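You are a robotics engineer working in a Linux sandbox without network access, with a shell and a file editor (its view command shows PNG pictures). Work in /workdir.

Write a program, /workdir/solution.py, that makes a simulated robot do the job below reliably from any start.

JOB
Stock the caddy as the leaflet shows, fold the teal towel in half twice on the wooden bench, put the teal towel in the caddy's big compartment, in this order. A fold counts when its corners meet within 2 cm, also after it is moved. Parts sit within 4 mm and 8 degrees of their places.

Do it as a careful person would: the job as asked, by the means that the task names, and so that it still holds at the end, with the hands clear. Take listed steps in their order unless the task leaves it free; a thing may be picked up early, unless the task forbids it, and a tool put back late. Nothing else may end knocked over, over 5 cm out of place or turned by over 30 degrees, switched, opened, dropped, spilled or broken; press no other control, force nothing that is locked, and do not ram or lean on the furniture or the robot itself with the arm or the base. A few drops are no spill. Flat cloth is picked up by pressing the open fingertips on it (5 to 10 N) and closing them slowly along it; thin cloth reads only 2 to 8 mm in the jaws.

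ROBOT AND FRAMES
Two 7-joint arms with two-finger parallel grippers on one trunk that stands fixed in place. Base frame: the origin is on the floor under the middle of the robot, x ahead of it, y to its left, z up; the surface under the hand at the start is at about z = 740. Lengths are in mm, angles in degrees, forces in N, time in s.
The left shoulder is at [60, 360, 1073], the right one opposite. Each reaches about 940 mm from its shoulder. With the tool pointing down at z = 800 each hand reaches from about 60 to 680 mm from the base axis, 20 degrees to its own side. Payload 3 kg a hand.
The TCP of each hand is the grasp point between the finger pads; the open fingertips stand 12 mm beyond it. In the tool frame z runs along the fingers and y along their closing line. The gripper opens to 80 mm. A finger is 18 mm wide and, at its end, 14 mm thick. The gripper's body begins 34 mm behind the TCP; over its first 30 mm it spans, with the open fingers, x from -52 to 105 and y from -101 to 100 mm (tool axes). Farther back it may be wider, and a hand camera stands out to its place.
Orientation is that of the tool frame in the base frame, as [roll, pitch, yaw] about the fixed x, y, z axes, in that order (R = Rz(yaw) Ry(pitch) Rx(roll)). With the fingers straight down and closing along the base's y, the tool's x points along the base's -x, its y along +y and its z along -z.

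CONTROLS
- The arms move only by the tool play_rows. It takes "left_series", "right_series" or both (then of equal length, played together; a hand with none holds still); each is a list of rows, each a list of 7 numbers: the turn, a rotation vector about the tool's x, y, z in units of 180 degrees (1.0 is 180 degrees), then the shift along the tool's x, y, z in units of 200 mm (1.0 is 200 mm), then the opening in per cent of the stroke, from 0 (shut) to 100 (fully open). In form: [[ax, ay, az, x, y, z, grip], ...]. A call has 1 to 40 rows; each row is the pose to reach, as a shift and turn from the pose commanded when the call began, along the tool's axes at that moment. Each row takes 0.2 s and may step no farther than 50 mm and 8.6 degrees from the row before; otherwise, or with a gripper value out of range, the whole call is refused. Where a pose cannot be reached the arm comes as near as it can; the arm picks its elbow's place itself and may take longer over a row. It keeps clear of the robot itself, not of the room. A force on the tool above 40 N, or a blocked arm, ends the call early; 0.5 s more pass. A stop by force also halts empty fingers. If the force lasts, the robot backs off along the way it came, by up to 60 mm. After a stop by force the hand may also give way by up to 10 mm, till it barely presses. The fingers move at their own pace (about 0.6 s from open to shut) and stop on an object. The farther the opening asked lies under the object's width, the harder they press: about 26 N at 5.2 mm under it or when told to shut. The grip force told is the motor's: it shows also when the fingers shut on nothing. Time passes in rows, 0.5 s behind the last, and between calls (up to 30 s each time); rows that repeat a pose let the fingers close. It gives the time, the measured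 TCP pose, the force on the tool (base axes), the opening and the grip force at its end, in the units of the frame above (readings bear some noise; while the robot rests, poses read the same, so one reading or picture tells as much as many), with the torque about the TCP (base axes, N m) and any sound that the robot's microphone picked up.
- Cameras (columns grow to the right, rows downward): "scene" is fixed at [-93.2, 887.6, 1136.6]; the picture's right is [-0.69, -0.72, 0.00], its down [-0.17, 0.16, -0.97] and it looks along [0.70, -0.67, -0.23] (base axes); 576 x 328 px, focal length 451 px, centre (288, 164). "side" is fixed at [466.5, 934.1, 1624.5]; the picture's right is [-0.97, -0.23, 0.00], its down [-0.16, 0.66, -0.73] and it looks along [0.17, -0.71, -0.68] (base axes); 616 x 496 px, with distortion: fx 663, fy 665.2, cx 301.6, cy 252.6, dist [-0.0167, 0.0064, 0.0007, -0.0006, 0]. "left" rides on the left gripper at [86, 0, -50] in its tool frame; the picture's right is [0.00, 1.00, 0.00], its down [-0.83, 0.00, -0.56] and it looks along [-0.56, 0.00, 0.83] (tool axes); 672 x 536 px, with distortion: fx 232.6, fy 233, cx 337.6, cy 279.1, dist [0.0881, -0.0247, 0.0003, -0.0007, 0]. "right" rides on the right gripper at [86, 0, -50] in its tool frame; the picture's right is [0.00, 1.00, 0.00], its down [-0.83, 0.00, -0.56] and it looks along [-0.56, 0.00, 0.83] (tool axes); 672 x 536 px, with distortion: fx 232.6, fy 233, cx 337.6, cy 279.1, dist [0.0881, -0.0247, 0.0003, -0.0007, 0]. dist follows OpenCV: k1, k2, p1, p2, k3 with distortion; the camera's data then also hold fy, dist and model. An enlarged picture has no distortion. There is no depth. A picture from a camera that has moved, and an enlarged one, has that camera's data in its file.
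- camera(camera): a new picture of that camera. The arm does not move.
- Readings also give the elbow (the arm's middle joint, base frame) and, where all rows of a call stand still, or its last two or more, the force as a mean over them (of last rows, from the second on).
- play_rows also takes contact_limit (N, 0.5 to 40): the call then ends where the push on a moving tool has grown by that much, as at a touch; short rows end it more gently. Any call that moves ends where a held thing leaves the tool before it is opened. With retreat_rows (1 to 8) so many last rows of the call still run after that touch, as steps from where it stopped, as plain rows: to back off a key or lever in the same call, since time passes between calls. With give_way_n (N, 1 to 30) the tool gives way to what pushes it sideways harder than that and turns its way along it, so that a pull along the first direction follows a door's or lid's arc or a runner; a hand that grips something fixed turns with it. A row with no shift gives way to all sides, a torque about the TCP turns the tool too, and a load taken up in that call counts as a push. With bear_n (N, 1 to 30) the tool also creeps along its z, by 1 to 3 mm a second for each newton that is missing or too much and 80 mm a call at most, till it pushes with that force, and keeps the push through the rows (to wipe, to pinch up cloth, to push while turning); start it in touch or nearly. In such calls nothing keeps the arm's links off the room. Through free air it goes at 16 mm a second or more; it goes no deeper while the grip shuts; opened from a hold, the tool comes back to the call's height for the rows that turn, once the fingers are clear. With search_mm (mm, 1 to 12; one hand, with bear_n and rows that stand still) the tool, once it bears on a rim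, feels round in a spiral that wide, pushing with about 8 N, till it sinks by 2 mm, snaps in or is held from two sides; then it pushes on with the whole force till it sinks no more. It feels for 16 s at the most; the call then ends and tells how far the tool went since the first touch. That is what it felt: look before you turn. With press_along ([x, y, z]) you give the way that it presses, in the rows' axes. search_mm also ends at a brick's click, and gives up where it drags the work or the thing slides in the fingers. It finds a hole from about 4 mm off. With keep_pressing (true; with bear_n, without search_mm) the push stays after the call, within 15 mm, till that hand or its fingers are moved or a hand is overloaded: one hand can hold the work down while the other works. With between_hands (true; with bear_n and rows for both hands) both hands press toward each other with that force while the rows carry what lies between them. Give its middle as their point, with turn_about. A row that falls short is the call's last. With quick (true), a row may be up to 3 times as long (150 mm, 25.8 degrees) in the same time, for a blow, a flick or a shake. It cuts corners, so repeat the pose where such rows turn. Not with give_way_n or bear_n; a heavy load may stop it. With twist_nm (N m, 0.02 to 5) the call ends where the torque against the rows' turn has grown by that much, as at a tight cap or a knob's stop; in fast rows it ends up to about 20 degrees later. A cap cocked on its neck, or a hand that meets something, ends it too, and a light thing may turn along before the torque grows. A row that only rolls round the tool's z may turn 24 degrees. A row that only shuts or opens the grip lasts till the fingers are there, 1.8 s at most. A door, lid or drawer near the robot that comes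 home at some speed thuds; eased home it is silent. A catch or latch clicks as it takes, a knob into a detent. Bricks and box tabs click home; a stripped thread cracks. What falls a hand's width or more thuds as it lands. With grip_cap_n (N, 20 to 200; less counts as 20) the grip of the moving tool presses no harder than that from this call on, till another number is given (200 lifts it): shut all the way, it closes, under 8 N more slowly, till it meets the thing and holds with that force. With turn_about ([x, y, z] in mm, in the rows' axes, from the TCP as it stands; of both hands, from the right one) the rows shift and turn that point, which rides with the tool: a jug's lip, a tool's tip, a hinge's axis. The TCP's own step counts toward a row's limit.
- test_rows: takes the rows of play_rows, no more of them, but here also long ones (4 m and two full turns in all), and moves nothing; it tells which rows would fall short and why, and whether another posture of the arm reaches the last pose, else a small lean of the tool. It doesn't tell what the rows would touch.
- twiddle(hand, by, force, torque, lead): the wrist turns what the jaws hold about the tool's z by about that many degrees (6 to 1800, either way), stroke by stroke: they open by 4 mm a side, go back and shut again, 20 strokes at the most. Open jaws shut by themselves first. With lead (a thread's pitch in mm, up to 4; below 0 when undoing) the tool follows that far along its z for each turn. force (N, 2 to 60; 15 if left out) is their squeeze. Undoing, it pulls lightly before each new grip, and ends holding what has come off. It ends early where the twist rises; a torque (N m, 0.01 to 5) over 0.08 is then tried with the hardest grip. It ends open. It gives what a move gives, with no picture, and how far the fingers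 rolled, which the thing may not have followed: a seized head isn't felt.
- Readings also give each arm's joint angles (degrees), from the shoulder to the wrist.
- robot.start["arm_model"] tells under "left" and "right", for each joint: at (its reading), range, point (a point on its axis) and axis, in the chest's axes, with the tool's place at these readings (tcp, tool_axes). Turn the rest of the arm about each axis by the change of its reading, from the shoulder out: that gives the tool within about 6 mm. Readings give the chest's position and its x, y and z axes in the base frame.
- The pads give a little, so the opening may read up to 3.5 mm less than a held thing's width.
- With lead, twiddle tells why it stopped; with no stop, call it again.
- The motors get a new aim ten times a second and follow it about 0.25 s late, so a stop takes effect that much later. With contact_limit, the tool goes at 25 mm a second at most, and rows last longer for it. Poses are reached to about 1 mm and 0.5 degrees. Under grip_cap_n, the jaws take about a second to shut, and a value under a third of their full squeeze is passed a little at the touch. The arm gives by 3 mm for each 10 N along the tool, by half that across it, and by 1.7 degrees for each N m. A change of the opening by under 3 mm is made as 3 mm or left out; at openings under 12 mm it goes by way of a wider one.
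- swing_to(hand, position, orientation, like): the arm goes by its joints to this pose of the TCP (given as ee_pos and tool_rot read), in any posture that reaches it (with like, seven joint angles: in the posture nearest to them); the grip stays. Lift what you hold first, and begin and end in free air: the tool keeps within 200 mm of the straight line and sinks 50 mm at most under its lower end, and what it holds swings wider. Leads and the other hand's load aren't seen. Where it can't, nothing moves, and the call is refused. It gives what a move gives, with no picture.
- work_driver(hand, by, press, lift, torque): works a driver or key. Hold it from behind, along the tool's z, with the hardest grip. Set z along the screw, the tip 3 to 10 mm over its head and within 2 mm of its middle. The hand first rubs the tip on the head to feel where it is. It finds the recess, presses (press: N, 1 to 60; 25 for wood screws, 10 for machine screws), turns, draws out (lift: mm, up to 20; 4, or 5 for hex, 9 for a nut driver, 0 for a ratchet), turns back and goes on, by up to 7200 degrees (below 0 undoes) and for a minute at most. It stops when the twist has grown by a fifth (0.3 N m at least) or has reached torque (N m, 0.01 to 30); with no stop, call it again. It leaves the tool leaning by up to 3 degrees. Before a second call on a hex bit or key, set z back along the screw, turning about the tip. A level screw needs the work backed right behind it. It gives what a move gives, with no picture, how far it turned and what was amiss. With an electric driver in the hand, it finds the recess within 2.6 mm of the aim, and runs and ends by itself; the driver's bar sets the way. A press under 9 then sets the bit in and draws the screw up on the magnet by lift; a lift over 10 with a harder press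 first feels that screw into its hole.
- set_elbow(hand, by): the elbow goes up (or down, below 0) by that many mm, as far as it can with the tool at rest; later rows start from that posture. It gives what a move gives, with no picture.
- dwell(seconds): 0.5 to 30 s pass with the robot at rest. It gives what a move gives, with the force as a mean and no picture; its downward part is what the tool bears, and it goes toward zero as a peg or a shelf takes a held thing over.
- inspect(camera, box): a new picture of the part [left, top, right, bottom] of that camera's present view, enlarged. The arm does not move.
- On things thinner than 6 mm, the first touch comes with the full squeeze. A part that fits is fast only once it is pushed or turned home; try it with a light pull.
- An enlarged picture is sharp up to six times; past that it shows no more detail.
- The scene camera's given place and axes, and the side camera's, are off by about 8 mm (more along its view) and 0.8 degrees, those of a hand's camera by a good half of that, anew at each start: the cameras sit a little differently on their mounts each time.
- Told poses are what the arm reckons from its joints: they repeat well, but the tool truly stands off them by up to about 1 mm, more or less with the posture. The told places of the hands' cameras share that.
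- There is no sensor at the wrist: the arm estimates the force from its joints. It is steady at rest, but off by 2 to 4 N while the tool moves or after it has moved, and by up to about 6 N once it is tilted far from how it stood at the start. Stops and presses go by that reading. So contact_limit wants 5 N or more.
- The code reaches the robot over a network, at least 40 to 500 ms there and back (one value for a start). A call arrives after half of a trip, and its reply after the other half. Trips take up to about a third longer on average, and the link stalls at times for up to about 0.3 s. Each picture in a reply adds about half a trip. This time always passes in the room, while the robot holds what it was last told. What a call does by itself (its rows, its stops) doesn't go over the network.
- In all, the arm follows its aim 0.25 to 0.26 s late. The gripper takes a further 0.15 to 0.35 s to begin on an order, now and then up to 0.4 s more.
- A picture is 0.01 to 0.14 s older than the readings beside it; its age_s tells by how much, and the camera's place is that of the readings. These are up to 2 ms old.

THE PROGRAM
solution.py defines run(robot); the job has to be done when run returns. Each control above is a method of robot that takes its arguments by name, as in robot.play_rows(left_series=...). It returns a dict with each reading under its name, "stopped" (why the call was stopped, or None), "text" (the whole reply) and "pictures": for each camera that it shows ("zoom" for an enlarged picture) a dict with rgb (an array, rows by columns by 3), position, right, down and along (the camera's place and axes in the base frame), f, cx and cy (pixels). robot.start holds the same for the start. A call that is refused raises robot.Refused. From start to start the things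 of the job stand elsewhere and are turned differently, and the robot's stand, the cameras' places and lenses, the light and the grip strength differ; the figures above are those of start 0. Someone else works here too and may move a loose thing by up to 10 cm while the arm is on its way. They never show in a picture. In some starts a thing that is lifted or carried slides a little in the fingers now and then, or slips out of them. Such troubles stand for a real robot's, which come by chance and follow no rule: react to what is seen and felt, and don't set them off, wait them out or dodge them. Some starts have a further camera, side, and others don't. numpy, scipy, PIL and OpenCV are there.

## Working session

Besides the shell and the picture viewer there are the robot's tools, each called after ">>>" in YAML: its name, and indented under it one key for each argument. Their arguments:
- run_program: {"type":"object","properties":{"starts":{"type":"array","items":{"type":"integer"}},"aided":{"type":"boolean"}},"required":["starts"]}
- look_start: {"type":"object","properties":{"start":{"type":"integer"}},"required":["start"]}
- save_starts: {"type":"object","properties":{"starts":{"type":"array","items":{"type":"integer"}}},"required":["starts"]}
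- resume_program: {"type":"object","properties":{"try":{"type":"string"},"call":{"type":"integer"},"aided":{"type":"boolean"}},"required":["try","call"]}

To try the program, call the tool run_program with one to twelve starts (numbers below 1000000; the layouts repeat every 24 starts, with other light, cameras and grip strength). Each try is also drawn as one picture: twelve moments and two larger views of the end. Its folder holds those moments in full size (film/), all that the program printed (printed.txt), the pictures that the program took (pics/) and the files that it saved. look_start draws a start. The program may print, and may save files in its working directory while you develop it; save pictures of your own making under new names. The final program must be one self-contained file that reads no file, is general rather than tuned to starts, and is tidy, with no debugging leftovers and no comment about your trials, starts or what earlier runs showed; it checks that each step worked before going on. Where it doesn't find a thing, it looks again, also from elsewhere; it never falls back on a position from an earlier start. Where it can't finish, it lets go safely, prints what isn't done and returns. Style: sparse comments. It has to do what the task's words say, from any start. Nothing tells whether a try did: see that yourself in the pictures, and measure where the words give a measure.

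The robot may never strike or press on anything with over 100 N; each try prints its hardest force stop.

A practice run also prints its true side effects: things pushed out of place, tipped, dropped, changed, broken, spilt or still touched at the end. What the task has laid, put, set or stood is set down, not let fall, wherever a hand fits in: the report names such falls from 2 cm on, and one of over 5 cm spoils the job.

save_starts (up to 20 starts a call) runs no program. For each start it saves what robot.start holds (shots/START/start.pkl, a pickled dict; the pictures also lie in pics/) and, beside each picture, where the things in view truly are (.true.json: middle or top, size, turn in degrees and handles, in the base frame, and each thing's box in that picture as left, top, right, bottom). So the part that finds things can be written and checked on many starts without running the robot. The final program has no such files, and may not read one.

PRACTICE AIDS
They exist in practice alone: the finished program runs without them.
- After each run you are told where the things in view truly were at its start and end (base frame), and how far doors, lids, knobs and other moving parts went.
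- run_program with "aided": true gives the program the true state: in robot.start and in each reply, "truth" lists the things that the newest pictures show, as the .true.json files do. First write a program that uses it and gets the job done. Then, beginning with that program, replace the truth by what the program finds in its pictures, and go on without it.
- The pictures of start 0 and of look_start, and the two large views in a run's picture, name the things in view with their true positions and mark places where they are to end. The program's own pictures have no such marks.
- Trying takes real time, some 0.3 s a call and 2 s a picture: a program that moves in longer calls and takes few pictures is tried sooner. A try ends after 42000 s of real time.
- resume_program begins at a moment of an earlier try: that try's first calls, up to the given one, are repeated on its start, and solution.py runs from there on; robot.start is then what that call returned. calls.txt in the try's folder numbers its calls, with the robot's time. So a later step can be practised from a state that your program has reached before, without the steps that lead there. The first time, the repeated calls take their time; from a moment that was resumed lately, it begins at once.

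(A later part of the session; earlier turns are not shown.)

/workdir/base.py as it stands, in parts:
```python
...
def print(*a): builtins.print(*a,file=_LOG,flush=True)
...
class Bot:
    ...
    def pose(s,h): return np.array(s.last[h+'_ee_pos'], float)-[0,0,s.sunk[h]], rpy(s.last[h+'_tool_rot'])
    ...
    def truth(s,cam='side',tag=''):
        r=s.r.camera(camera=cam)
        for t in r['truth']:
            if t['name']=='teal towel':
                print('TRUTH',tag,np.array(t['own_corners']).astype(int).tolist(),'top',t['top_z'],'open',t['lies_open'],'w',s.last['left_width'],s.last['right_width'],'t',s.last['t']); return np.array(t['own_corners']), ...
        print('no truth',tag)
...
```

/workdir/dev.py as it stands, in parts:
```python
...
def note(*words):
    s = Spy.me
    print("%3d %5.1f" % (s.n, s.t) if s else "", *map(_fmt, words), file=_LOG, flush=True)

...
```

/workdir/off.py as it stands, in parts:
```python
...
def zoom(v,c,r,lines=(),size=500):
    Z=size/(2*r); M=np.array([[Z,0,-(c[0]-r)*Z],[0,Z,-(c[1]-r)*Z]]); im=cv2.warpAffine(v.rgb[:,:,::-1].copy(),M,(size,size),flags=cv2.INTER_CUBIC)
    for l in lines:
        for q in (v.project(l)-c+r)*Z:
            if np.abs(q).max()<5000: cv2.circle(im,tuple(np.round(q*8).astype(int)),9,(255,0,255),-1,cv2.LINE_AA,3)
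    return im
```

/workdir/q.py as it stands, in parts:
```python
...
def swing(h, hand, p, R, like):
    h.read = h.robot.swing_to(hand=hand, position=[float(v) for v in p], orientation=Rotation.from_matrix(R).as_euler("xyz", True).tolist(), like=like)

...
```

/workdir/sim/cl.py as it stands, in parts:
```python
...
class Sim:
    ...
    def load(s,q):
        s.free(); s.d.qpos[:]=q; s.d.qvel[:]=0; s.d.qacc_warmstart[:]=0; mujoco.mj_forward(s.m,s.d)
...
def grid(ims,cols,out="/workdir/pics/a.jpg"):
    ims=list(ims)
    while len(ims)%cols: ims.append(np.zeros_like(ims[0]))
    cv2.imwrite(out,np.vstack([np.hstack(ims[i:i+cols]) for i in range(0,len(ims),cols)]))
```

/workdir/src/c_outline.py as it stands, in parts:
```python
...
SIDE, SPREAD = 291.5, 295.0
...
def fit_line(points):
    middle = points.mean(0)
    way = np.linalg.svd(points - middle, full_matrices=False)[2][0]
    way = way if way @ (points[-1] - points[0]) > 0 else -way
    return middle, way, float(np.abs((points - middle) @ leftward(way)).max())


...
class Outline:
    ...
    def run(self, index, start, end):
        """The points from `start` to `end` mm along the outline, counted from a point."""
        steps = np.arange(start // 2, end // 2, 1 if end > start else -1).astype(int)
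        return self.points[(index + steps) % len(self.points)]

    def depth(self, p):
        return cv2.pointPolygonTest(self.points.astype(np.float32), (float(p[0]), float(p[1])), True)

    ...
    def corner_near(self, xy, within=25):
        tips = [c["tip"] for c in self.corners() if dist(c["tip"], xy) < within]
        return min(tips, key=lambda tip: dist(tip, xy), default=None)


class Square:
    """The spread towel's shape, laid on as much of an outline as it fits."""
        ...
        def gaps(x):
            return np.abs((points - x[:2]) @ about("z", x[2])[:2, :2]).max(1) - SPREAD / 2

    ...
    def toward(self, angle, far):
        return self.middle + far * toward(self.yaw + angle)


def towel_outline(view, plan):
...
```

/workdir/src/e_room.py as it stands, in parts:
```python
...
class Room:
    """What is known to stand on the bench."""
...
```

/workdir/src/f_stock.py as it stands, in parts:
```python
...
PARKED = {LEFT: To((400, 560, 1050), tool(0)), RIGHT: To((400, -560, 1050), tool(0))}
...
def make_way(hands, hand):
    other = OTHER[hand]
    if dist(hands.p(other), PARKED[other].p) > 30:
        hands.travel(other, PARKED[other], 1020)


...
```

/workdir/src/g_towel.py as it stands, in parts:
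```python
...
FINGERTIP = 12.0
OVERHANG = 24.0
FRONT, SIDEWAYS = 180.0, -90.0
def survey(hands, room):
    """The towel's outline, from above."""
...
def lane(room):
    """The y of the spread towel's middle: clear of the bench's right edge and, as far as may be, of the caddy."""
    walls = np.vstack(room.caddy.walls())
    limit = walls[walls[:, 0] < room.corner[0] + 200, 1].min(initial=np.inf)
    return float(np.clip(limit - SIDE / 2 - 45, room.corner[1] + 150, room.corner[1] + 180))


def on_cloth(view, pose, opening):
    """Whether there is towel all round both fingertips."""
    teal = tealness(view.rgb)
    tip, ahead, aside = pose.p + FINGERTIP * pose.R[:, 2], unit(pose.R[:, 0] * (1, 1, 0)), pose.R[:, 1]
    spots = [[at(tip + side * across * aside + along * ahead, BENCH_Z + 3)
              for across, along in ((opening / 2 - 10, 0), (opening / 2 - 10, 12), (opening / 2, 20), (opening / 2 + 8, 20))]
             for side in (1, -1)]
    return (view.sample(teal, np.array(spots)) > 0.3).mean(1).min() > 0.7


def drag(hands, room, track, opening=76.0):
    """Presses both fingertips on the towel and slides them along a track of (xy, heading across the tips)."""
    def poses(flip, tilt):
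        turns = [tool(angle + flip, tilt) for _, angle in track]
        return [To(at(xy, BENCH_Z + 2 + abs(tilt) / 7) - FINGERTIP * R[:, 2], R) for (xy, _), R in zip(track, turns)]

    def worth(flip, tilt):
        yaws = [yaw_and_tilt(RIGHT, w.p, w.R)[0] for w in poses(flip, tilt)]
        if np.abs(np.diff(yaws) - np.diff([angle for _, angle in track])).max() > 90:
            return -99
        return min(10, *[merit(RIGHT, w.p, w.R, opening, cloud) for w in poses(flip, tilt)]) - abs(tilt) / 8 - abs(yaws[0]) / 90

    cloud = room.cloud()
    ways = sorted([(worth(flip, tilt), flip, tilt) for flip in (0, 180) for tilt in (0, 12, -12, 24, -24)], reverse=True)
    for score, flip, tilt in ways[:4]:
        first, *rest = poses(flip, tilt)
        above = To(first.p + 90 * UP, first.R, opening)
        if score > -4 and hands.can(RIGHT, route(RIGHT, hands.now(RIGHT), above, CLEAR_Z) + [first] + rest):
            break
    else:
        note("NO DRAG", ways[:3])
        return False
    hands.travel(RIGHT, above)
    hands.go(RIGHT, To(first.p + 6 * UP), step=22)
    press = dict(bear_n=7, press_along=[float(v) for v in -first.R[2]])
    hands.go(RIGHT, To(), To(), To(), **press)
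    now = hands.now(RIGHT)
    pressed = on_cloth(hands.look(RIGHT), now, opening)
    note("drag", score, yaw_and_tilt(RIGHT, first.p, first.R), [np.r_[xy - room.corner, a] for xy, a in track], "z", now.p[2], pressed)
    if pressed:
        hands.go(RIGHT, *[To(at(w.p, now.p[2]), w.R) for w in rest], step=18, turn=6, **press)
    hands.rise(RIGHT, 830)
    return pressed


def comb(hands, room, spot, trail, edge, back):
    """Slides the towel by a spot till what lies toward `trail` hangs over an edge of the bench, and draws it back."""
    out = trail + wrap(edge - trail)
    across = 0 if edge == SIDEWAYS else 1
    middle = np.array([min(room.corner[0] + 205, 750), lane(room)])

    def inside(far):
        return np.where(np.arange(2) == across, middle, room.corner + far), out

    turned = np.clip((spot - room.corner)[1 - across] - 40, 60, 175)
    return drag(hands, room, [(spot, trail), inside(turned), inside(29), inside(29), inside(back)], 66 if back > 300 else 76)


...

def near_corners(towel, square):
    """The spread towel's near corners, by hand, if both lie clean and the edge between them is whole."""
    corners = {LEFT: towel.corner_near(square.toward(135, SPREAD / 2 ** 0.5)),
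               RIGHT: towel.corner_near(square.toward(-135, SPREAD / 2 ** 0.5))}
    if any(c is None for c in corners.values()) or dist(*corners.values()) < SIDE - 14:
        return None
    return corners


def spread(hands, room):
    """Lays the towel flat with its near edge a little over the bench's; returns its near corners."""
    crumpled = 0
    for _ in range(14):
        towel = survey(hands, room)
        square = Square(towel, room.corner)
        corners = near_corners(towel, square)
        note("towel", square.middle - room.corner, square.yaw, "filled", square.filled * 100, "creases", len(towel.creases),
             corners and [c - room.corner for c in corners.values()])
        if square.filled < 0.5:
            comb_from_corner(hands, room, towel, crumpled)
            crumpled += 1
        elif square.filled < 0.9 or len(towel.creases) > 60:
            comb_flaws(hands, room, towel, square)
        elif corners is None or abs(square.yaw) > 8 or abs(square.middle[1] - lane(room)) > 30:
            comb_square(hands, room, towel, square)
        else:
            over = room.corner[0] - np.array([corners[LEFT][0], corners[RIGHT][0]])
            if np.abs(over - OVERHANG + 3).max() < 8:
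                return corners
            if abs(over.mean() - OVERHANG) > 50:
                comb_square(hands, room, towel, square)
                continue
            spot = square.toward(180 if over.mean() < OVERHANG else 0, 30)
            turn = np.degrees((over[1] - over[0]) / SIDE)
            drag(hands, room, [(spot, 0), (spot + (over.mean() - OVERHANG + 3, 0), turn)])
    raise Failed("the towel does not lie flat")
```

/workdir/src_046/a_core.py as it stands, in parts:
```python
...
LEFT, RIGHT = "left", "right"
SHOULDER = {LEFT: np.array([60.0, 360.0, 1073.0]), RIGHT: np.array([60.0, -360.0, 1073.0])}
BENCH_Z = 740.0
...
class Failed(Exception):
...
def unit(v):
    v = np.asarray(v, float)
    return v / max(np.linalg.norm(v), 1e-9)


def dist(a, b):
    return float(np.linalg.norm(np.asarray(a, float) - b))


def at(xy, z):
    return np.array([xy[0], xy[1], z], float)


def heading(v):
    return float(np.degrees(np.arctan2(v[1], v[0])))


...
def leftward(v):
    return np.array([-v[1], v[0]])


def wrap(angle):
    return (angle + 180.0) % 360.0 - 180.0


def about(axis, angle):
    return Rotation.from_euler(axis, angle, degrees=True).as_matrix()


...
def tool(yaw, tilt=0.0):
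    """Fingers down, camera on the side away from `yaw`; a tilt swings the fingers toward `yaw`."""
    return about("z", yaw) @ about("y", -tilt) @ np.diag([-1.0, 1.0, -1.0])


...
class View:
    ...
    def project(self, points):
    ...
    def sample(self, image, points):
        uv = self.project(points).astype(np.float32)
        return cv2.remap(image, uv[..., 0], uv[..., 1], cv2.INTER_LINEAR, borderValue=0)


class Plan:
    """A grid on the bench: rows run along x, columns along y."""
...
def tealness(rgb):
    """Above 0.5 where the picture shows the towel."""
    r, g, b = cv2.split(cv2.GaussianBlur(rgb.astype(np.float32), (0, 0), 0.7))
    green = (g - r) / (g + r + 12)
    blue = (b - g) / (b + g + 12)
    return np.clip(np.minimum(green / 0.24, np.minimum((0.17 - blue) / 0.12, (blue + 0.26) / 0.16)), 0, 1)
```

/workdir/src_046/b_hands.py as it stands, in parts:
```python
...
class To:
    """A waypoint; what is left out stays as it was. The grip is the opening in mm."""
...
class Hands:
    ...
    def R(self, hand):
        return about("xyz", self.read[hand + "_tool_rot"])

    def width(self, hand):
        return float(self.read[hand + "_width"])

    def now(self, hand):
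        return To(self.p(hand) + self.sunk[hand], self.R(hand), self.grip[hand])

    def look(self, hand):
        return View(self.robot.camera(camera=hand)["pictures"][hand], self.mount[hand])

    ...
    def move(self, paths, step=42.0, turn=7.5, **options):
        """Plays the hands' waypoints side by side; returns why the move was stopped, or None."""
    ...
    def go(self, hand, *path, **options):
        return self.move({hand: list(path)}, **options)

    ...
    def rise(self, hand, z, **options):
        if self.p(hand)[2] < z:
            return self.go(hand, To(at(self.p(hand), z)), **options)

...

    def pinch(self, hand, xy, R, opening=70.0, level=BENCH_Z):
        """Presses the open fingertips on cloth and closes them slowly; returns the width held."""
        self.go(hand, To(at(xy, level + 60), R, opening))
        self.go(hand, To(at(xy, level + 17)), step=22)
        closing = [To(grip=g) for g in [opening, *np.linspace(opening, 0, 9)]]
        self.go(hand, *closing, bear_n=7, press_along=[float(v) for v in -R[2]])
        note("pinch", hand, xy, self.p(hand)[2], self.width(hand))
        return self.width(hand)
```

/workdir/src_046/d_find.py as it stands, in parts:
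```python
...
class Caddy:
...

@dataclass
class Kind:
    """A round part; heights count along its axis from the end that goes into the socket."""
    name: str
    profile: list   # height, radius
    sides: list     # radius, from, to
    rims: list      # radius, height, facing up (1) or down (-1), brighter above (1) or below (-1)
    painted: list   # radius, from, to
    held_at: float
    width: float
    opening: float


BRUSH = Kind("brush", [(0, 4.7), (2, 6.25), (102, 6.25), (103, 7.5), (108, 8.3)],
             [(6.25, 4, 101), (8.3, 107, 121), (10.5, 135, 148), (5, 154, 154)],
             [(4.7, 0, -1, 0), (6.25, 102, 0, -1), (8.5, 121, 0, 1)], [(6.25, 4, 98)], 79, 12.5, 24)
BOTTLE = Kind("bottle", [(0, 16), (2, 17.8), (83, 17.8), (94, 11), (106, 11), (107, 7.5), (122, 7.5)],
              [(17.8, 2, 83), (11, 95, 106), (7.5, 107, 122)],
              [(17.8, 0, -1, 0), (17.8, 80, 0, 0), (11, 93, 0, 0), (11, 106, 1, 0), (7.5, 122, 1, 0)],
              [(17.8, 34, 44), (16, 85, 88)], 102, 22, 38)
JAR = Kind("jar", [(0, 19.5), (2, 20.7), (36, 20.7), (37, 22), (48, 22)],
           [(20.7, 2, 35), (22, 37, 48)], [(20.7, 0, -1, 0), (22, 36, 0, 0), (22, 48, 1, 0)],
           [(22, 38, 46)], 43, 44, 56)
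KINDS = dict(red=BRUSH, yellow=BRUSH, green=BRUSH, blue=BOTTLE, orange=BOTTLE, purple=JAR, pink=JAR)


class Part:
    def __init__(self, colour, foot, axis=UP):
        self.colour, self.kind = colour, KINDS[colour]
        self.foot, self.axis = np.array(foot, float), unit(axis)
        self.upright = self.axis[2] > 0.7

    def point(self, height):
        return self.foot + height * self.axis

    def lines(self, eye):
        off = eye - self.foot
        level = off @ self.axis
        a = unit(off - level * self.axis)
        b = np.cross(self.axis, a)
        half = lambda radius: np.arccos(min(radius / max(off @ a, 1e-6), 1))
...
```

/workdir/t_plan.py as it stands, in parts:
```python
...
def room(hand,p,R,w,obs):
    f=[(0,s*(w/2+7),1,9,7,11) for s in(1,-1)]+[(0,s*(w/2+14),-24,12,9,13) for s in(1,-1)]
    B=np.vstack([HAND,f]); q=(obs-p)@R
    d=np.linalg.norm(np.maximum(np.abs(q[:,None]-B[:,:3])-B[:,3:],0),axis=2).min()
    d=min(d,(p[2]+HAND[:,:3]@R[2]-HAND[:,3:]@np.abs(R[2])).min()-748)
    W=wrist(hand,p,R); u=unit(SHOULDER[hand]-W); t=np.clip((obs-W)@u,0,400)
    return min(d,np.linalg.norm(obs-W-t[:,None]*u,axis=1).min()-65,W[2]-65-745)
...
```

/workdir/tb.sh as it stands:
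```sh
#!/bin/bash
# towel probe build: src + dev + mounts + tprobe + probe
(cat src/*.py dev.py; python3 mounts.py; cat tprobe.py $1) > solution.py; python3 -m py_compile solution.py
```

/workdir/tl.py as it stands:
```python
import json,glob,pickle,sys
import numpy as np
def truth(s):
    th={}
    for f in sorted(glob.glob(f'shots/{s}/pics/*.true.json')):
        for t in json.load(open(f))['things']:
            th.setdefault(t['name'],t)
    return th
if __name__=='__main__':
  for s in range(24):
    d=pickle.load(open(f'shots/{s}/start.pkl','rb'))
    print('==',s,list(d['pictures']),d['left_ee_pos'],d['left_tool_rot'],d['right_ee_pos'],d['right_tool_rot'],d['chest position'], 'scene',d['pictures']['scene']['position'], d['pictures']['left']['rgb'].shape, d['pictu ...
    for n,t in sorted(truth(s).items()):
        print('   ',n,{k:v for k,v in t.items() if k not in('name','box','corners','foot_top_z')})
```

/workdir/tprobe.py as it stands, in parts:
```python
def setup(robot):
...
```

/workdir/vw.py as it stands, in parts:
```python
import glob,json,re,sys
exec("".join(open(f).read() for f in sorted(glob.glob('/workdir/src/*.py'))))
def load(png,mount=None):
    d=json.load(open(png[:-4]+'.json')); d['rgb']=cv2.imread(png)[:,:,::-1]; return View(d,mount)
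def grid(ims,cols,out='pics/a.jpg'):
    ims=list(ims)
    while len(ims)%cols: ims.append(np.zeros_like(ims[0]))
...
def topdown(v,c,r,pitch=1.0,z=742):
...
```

View /workdir/pics/a.jpg

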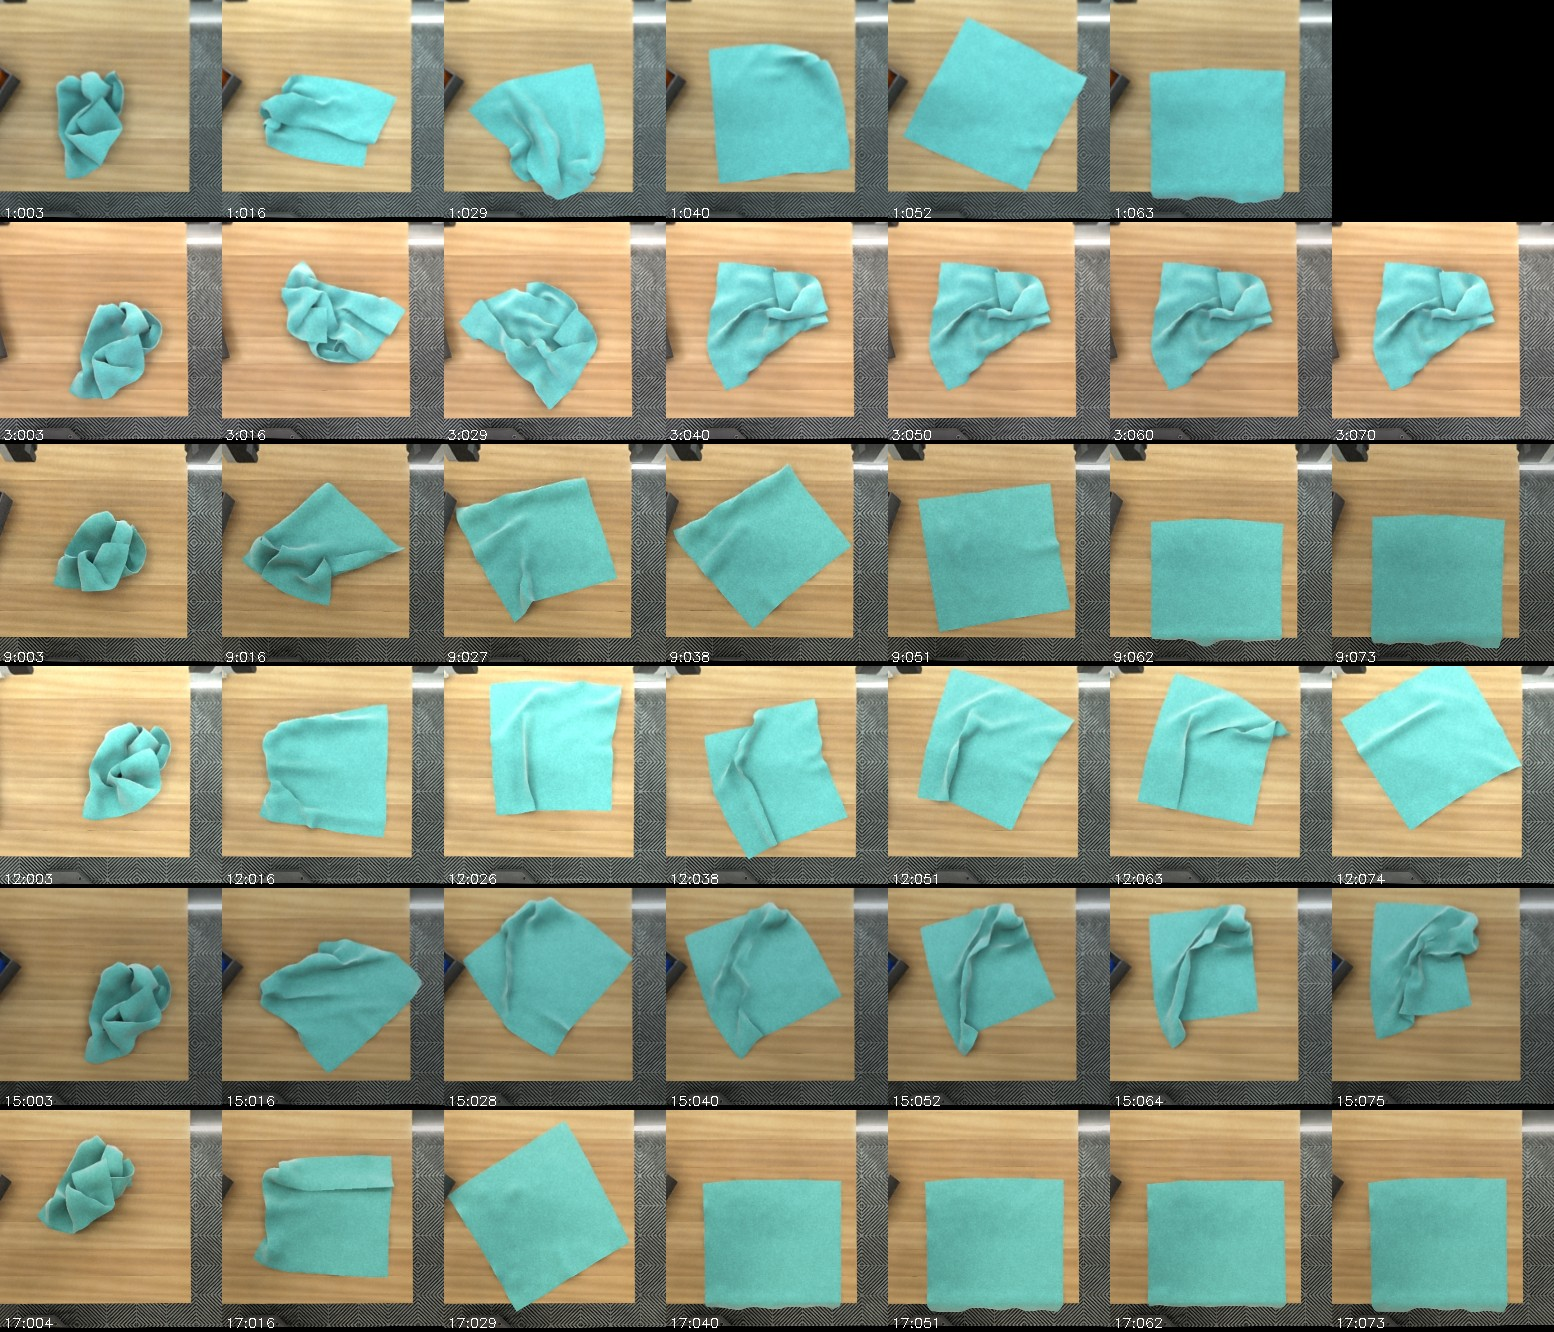

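```bash
cd /workdir && python3 - <<'E'
import glob,numpy as np
for f in sorted(glob.glob('runs/047*/log.txt')):
    L=open(f).read().split('\n'); o=''
    for i,l in enumerate(L):
        if ' towel [' in l and 'TRUTH' in L[i-1]:
            c=np.array(eval(L[i-1].split()[4])); c=c[np.argsort(c[:,0])]; w=l.split()
            if c[1,0]<0 and float(w[6])>96:
                n=c[:2][np.argsort(-c[:2,1])]; fa=c[2:][np.argsort(-c[2:,1])]
                seen=eval(w[9]) or [[0,0]]*2
                o+=' | '+' '.join('%d:(%d,%d)s%d'%(291.5-fa[k,0],n[k,0],n[k,2]-741,seen[k][0]) for k in (0,1))
    print(f[5:16],o)
E
python3 - <<'E'
exec(open('/workdir/off.py').read())
v=load('shots/9/pics/000_scene.png'); T=truth(9); b=T['wooden bench']['top']; c0=np.array([b[0]-410,b[1]-620,740])
a=zoom(v,v.project(c0+[0,250,-60]),70)
fs=sorted(glob.glob('runs/047_start9/film/*')); print(fs[-4:])
v=load('runs/047_start9/pics/073_right.png'); 
cv2.imwrite('pics/a.jpg',np.hstack([a,zoom(v,v.project(c0+[0,180,0]),130)]))
E
```

```text
047_start1/  | 31:(-22,-24)s-15 28:(-21,-21)s-16
047_start12  | 37:(-30,-19)s-23 0:(-1,0)s-4 | 36:(-25,-27)s0 4:(-5,0)s0 | 29:(-23,-21)s-17 24:(-22,-18)s-18
047_start15 
047_start17  | 34:(-18,-34)s0 30:(-21,-28)s0 | 31:(-23,-24)s-12 27:(-24,-19)s-18 | 35:(-12,-36)s0 30:(-20,-29)s0 | 32:(-25,-25)s-14 25:(-24,-16)s-19
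047_start3/ 
047_start9/  | 34:(-12,-36)s0 38:(-16,-35)s0 | 24:(-19,-17)s-11 30:(-28,-15)s-24 | 28:(-18,-25)s-8 29:(-27,-15)s-24 | 36:(-12,-37)s0 29:(-26,-18)s0 | 26:(-21,-21)s-12 28:(-28,-15)s-25 | 29:(-18,-28)s0 28:(-27,-16)s0 | 25:(-21,-19)s-12 27:(-28,-12)s-27 | 27:(-18,-25)s-8 27:(-26,-13)s-24 | 37:(-12,-38)s0 26:(-25,-14)s0
['runs/047_start9/film/08_142s.png', 'runs/047_start9/film/09_158s.png', 'runs/047_start9/film/10_187s.png', 'runs/047_start9/film/11_206s.png']
```

View /workdir/pics/a.jpg

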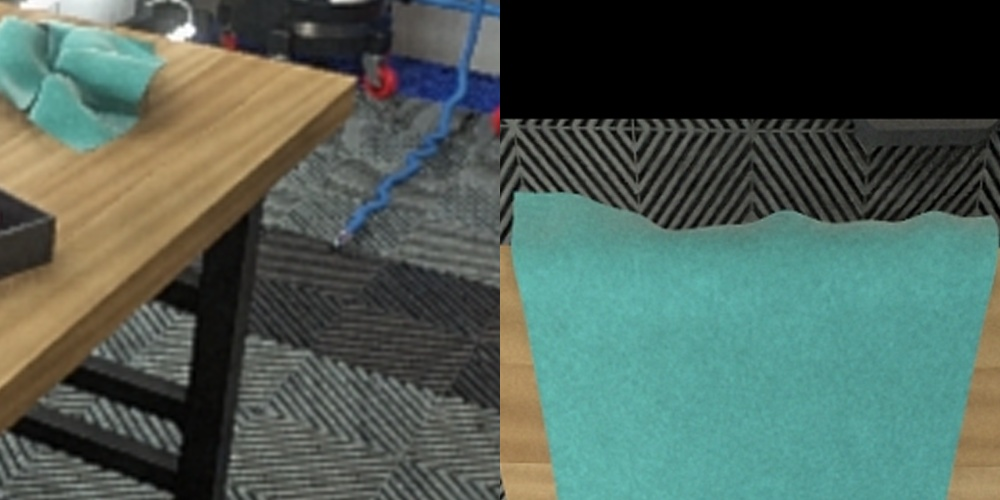

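```bash
cd /workdir; python3 - <<'E'
p='src/g_towel.py'; s=open(p).read()
a=s.index('def on_cloth'); b=s.index('def drag')
s=s[:a]+'''def on_cloth(view, pose, opening, towel):
    """Whether the towel still lies round both fingertips."""
    teal = tealness(view.rgb)
    tip, ahead, aside = pose.p + FINGERTIP * pose.R[:, 2], unit(pose.R[:, 0] * (1, 1, 0)), pose.R[:, 1]
    offsets = [(-12, -12), (-12, 0), (-12, 12), (-12, 24), (0, 18), (0, 28), (12, 18), (12, 28), (24, 18)]
    for side in (1, -1):
        spots = [at(tip + side * (opening / 2 + across) * aside + along * ahead, BENCH_Z + 3) for across, along in offsets]
        spots = [spot for spot in spots if towel.depth(spot) > 4]
        if len(spots) < 3 or (view.sample(teal, np.array([spots])) > 0.3).mean() < 0.7:
            return False
    return True


'''+s[b:]
s=s.replace("def drag(hands, room, track, opening=76.0):","def drag(hands, room, towel, track, opening=76.0):")
s=s.replace("on_cloth(hands.look(RIGHT), now, opening)","on_cloth(hands.look(RIGHT), now, opening, towel)")
s=s.replace("""[np.r_[xy - room.corner, a] for xy, a in track], "z",""","""[np.r_[xy - room.corner, a] for xy, a in (track[0], track[-1])], "z",""")
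s=s.replace("""    hands.rise(RIGHT, 830)
    return pressed
""","""    hands.rise(RIGHT, 830)
    return track[-1 if pressed else 0][0]
""").replace("""        note("NO DRAG", ways[:3])
        return False""","""        note("NO DRAG", ways[:3])
        return track[0][0]""")
s=s.replace('''along a track of (xy, heading across the tips)."""''','''along a track of (xy, heading across the tips).

    Returns where the spot that was pressed lies now."""''')
a=s.index('def comb(hands'); b=s.index('def near_corners')
s=s[:a]+'''@dataclass
class Hold:
    """Where to press the towel; the rest of it lies toward `trail` and reaches so far."""
    spot: np.ndarray
    trail: float
    reach: float
    opening: float = 76.0

    def firm(self, towel, room):
        tips = [self.spot + side * (self.opening / 2 + 5) * toward(self.trail + 90) for side in (1, -1)]
        return all(towel.depth(tip) > 9 and (tip > room.corner + 12).all() for tip in tips)

    def creases(self, towel, within):
        return int((np.linalg.norm(towel.creases - self.spot, axis=1) < within).sum())

    def edge(self):
        return min((SIDEWAYS, FRONT), key=lambda edge: abs(wrap(edge - self.trail)))


def comb(hands, room, towel, hold, edge):
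    """Turns the towel, slides it till all but the pressed spot hangs over an edge of the bench, and draws it back."""
    turn, radius = wrap(edge - hold.trail), np.clip(dist(hold.spot, towel.middle), 50, 105)
    way = int(edge == SIDEWAYS)
    line = np.array([min(room.corner[0] + 205, 750), lane(room)])

    def inside(far):
        return np.where(np.arange(2) == way, room.corner + far, line), hold.trail + turn

    start = hold.spot + radius * toward(hold.trail)
    end = inside(np.clip((start - room.corner)[way] - 60, 30, 105))[0]
    shares = np.linspace(0, 1, 2 + int(abs(turn) / 30))
    track = [(start + (end - start) * k - radius * toward(hold.trail + turn * k), hold.trail + turn * k) for k in shares]
    back = min(hold.reach + 14, 305 if way else 815 - room.corner[0])
    return drag(hands, room, towel, track + [inside(29), inside(29), inside(back)], hold.opening)


def holds_on(towel):
    """Holds at the outline's corners and along it, each with the doubt that it is at the cloth's own hem."""
    for corner in towel.corners():
        for inset, opening in ((58, 66), (58, 50), (72, 60)):
            doubt = max(2 - corner["score"], 0) * 8 + (66 - opening) / 4 + (inset - 58) / 4
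            yield doubt, Hold(corner["tip"] + inset * corner["inward"], heading(corner["inward"]), 412 - inset, opening)
    for index in range(0, len(towel.points), 10):
        middle, way, bend = fit_line(towel.run(index, -50, 50))
        yield min(bend * 3, 20) + min(fit_line(towel.run(index, -130, 130))[2], 20), Hold(
            middle + 42 * leftward(way), heading(leftward(way)), SIDE - 20)


def comb_flaws(hands, room, towel, square, last):
    """Combs the towel from its smoothest corner or edge, though not from where it was held last."""
    flaws = np.vstack([square.bare, towel.creases, towel.middle]).mean(0) - towel.middle

    def cost(doubt, hold):
        lee = unit(flaws) @ toward(hold.trail) * (towel.area > 0.45 * SPREAD ** 2)
        again = sum(dist(hold.spot, spot) < 50 for spot in last)
        return doubt + hold.creases(towel, 60) * 0.6 + wrap(hold.edge() - hold.trail) ** 2 / 500 - 12 * lee + 45 * again

    holds = [(cost(doubt, hold), hold) for doubt, hold in holds_on(towel) if hold.firm(towel, room)]
    score, hold = min(holds, key=lambda h: h[0], default=(0, Hold(towel.middle, SIDEWAYS, 200, 40)))
    note("hold", score, hold.reach, hold.opening)
    return comb(hands, room, towel, hold, hold.edge())


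def comb_square(hands, room, towel, square, last):
    """Combs the towel from a far edge over the front of the bench, so that it ends square to it."""
    holds = [Hold(square.toward(side, SIDE / 2 - 45), square.yaw + side + 180, SIDE - 42) for side in (0, 90, -90)]
    holds = [hold for hold in holds if hold.firm(towel, room) and hold.creases(towel, 130) < 25]
    if not holds:
        return comb_flaws(hands, room, towel, square, last)
    hold = min(holds, key=lambda h: abs(wrap(FRONT - h.trail)) + 3 * h.creases(towel, 130) + 60 * sum(dist(h.spot, s) < 50 for s in last))
    return comb(hands, room, towel, hold, FRONT)


'''+s[b:]
a=s.index('def spread(hands')
s=s[:a]+'''def spread(hands, room):
    """Lays the towel flat with its near edge a little over the bench's; returns its near corners."""
    last = []
    for _ in range(18):
        towel = survey(hands, room)
        square = Square(towel, room.corner)
        corners = near_corners(towel, square)
        note("towel", square.middle - room.corner, square.yaw, "area", towel.area / SPREAD ** 2 * 100, "filled", square.filled * 100, "creases", len(towel.creases),
             corners and [c - room.corner for c in corners.values()])
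        if square.filled < 0.86 or towel.area < 0.6 * SPREAD ** 2:
            last = [comb_flaws(hands, room, towel, square, last)]
            continue
        inward = np.array([corners[h][0] - room.corner[0] for h in (LEFT, RIGHT)] if corners else [99, 99])
        if square.filled < 0.95 or len(towel.creases) > 40 or abs(square.yaw) > 6 or abs(square.middle[1] - lane(room)) > 30 or inward.max() > 50:
            last = [comb_square(hands, room, towel, square, last)]
        elif np.abs(inward + OVERHANG).max() < 7:
            return corners
        else:
            spot = square.toward(180, 50)
            turn = np.degrees((inward[0] - inward[1]) / SIDE)
            drag(hands, room, towel, [(spot, 0), (spot - (inward.mean() + OVERHANG + 2, 0), turn)])
    raise Failed("the towel does not lie flat")
'''
s=s.replace("OVERHANG = 24.0","OVERHANG = 19.0")
open(p,'w').write(s)
E
cat > t_h.py <<'E'
exec(open('/workdir/off.py').read())
def comb(hands,room,towel,hold,edge): return hold
def show(f,s,size=260):
    T=truth(s); b=T['wooden bench']['top']; c0=np.array([b[0]-410,b[1]-620]); room=Room(c0,Caddy(T['grey caddy']['centre'],T['grey caddy']['yaw']))
    v=load(f); o=towel_outline(v,Plan(c0-80,c0+[560,600])); q=Square(o,c0); h=comb_flaws(None,room,o,q,[])
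    im,px=topdown(v,c0+[180,170],200,400/size)
    for k in (1,-1): cv2.circle(im,px(h.spot+k*(h.opening/2+5)*toward(h.trail+90)),4,(0,0,255),-1)
    cv2.line(im,px(h.spot),px(h.spot+50*toward(h.trail)),(255,0,0),2)
    return im[::-1,::-1][:size,:size].copy()
if __name__=='__main__':
    ims=[show(f'runs/047_start{s}/pics/{n:03d}_right.png',s) for s,ns in ((1,(3,16,29)),(3,(3,16,29,40)),(9,(3,16,27)),(12,(3,16,26,38,51)),(15,(3,16,28,52)),(17,(4,16))) for n in ns]
    for s in (0,5,20):
        ims.append(show(f'runs/033_start{s}/pics/002_right.png',s))
    grid(ims,6)
E
python3 t_h.py
```

```text
(no output)
```

View /workdir/pics/a.jpg

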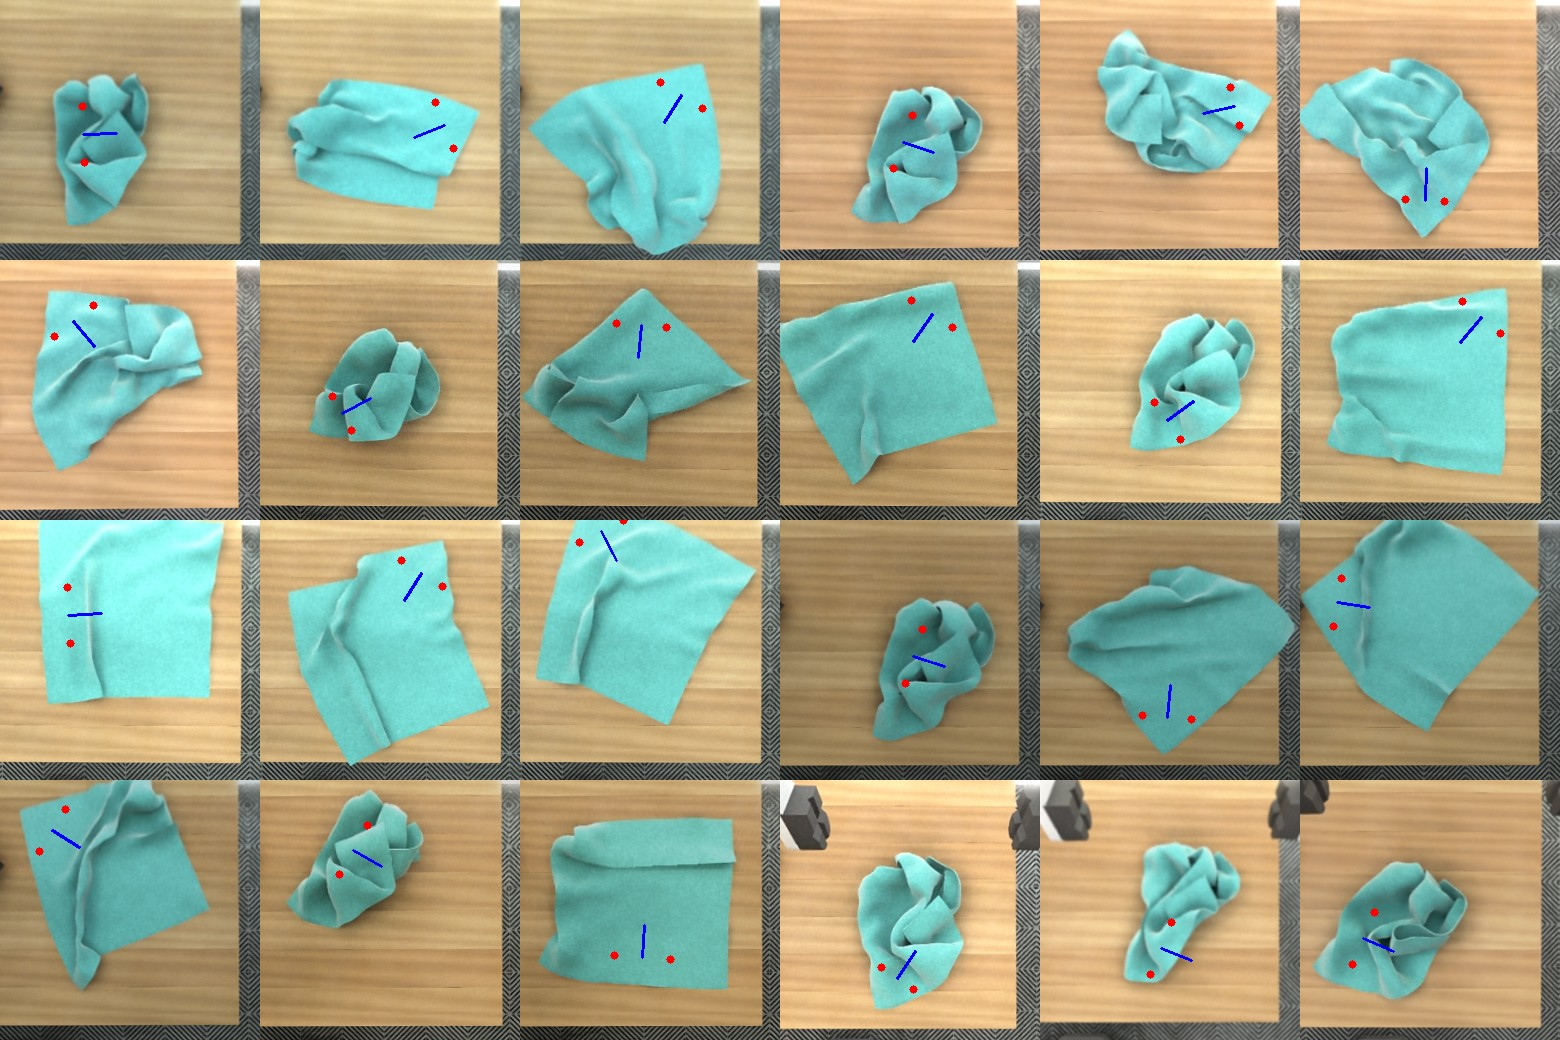

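```bash
cd /workdir && python3 - <<'E'
p='src/g_towel.py'; s=open(p).read()
s=s.replace("""        for inset, opening in ((58, 66), (58, 50), (72, 60)):
            doubt = max(2 - corner["score"], 0) * 8 + (66 - opening) / 4 + (inset - 58) / 4
""","""        for inset, opening in ((58, 66), (56, 50), (52, 34), (46, 20)):
            doubt = max(1.5 - corner["score"], 0) * 8 + (66 - opening) / 3
""")
s=s.replace("hold.creases(towel, 60) * 0.6","hold.creases(towel, 30 + hold.opening / 2.5) * 0.7")
s=s.replace("side * (opening / 2 + across) * aside","side * max(opening / 2 + across, 0) * aside")
s+='''

# ---------------------------------------------------------------- folding

HEM_TOOL = {LEFT: tool(90, -30), RIGHT: tool(-90, -20)}
HEM_POSTURE = {LEFT: [115, 55, -58, 105, 100, 15, 70], RIGHT: [0, -10, -20, 158, 85, 28, -13]}
CORNER_INSET = 22.0


def fingertips(point, R, grip=None, back=0.0):
    return To(point - (FINGERTIP + back) * R[:, 2], R, grip)


def abreast(spots, z, lean, grip=None, back=0.0):
    """Both hands with their fingertips at these spots, leaning forward."""
    return {h: fingertips(at(spots[h], z), about("y", -lean) @ HEM_TOOL[h], grip, back) for h in SHOULDER}


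def together(hands, *ways, **options):
    return hands.move({h: [way[h] for way in ways] for h in SHOULDER}, **options)


def lower_hem(hands, room, middle):
    """Where the corners of the trailing hem lie on the bench, by hand; None if they are not seen."""
    plan = Plan((room.corner[0] - 50, middle - 220), (room.corner[0] + 125, middle + 220))
    corners = {}
    for hand, side in ((LEFT, 1), (RIGHT, -1)):
        part = towel_outline(hands.look(hand), plan)
        if part is None:
            return None
        guess = part.points[(part.points @ (-1, side)).argmax()]
        corner = part.corner_near(guess, 15)
        corners[hand] = guess if corner is None else corner
    note("hem", [c - room.corner for c in corners.values()])
    return corners if abs(dist(*corners.values()) - SIDE) < 16 else None


def fold_once(hands, room, corners):
    """Takes the near hem by both corners, trails the towel onto the bench and lays the hem back on the other."""
    edge = room.corner[0]
    spots = {LEFT: np.array([edge + 1, corners[LEFT][1] - CORNER_INSET]), RIGHT: np.array([edge + 2, corners[RIGHT][1] + CORNER_INSET])}
    depth = {h: spots[h][0] - corners[h][0] for h in SHOULDER}
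    middle, half = (spots[LEFT][1] + spots[RIGHT][1]) / 2, SIDE / 2 - CORNER_INSET

    def both(x, z, lean):
        return abreast({LEFT: (edge + x, middle + half), RIGHT: (edge + x, middle - half)}, z, lean)

    ready = abreast(spots, 880, 35, 70, 60)
    for hand in (RIGHT, LEFT):
        hands.swing(hand, ready[hand], HEM_POSTURE[hand])
    together(hands, ready, abreast(spots, 743, 42, 70, 35))
    together(hands, abreast(spots, 743, 42), step=12)
    together(hands, *[abreast(spots, 743, 42, 0)] * 3)
    note("held", hands.width(LEFT), hands.width(RIGHT), hands.read["left_joint angles"], hands.read["right_joint angles"])
    hands.look(LEFT); hands.look(RIGHT)
    together(hands, both(0, 790, 36), both(-5, 900, 28), both(-15, 1030, 20), both(-60, 1020, 20), both(-60, 895, 25),
             both(35, 890, 28), both(155, 888, 35), step=30)
    hands.look(RIGHT)
    together(hands, both(140, 845, 25), step=20)
    note(hands.read["left_joint angles"], hands.read["right_joint angles"])
    hem = lower_hem(hands, room, middle)
    if hem is None:
        hem = {LEFT: np.array([edge + 15, middle + SIDE / 2]), RIGHT: np.array([edge + 15, middle - SIDE / 2])}
    along = unit(hem[LEFT] - hem[RIGHT])
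    inward = -leftward(along)
    ends = {h: (hem[LEFT] + hem[RIGHT]) / 2 + side * half * along + (depth[h] + 3) * inward for h, side in ((LEFT, 1), (RIGHT, -1))}

    def short_of(far, z, lean, grip=None, back=0.0):
        return abreast({h: ends[h] + far * inward for h in ends}, z, lean, grip, back)

    together(hands, short_of(50, 822, 22), short_of(16, 785, 20), short_of(0, 758, 20), step=15)
    hands.look(LEFT); hands.look(RIGHT)
    together(hands, *[short_of(0, 758, 20, 56)] * 3)
    together(hands, short_of(-8, 790, 20), short_of(-30, 900, 25), step=20)
    hands.go(LEFT, To(hands.p(LEFT) + (-70, 60, 110)))
    hands.swing(LEFT, PARKED[LEFT], [-20, 0, 0, 130, 0, 60, -20])
'''
open(p,'w').write(s)
p='src/b_hands.py'; s=open(p).read()
a=s.index('    def pinch(self')
s=s[:a]+'''    def swing(self, hand, pose, like):
        """Goes by the joints, through free air, into the posture nearest to `like`."""
        angles = Rotation.from_matrix(pose.R).as_euler("xyz", degrees=True)
        self.read = self.robot.swing_to(hand=hand, position=pose.p.tolist(), orientation=angles.tolist(), like=like)
        self.sunk[hand] = np.zeros(3)
        note("swing", hand, self.read[hand + "_joint angles"], self.read["stopped"])
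'''
open(p,'w').write(s)
E
cat > q18.py <<'E'
def run(robot):
    h, room = setup(robot)
    try:
        make_way(h, RIGHT); note(h.read["left_joint angles"])
        corners = spread(h, room); note("SPREAD")
        fold_once(h, room, corners)
        t = survey(h, room); gaps(h)
    except (Failed, robot.Refused) as e:
        note("FAILED", e); print("FAILED", e)
E
./tb.sh q18.py; python3 t_h.py
```

```text
(no output)
```

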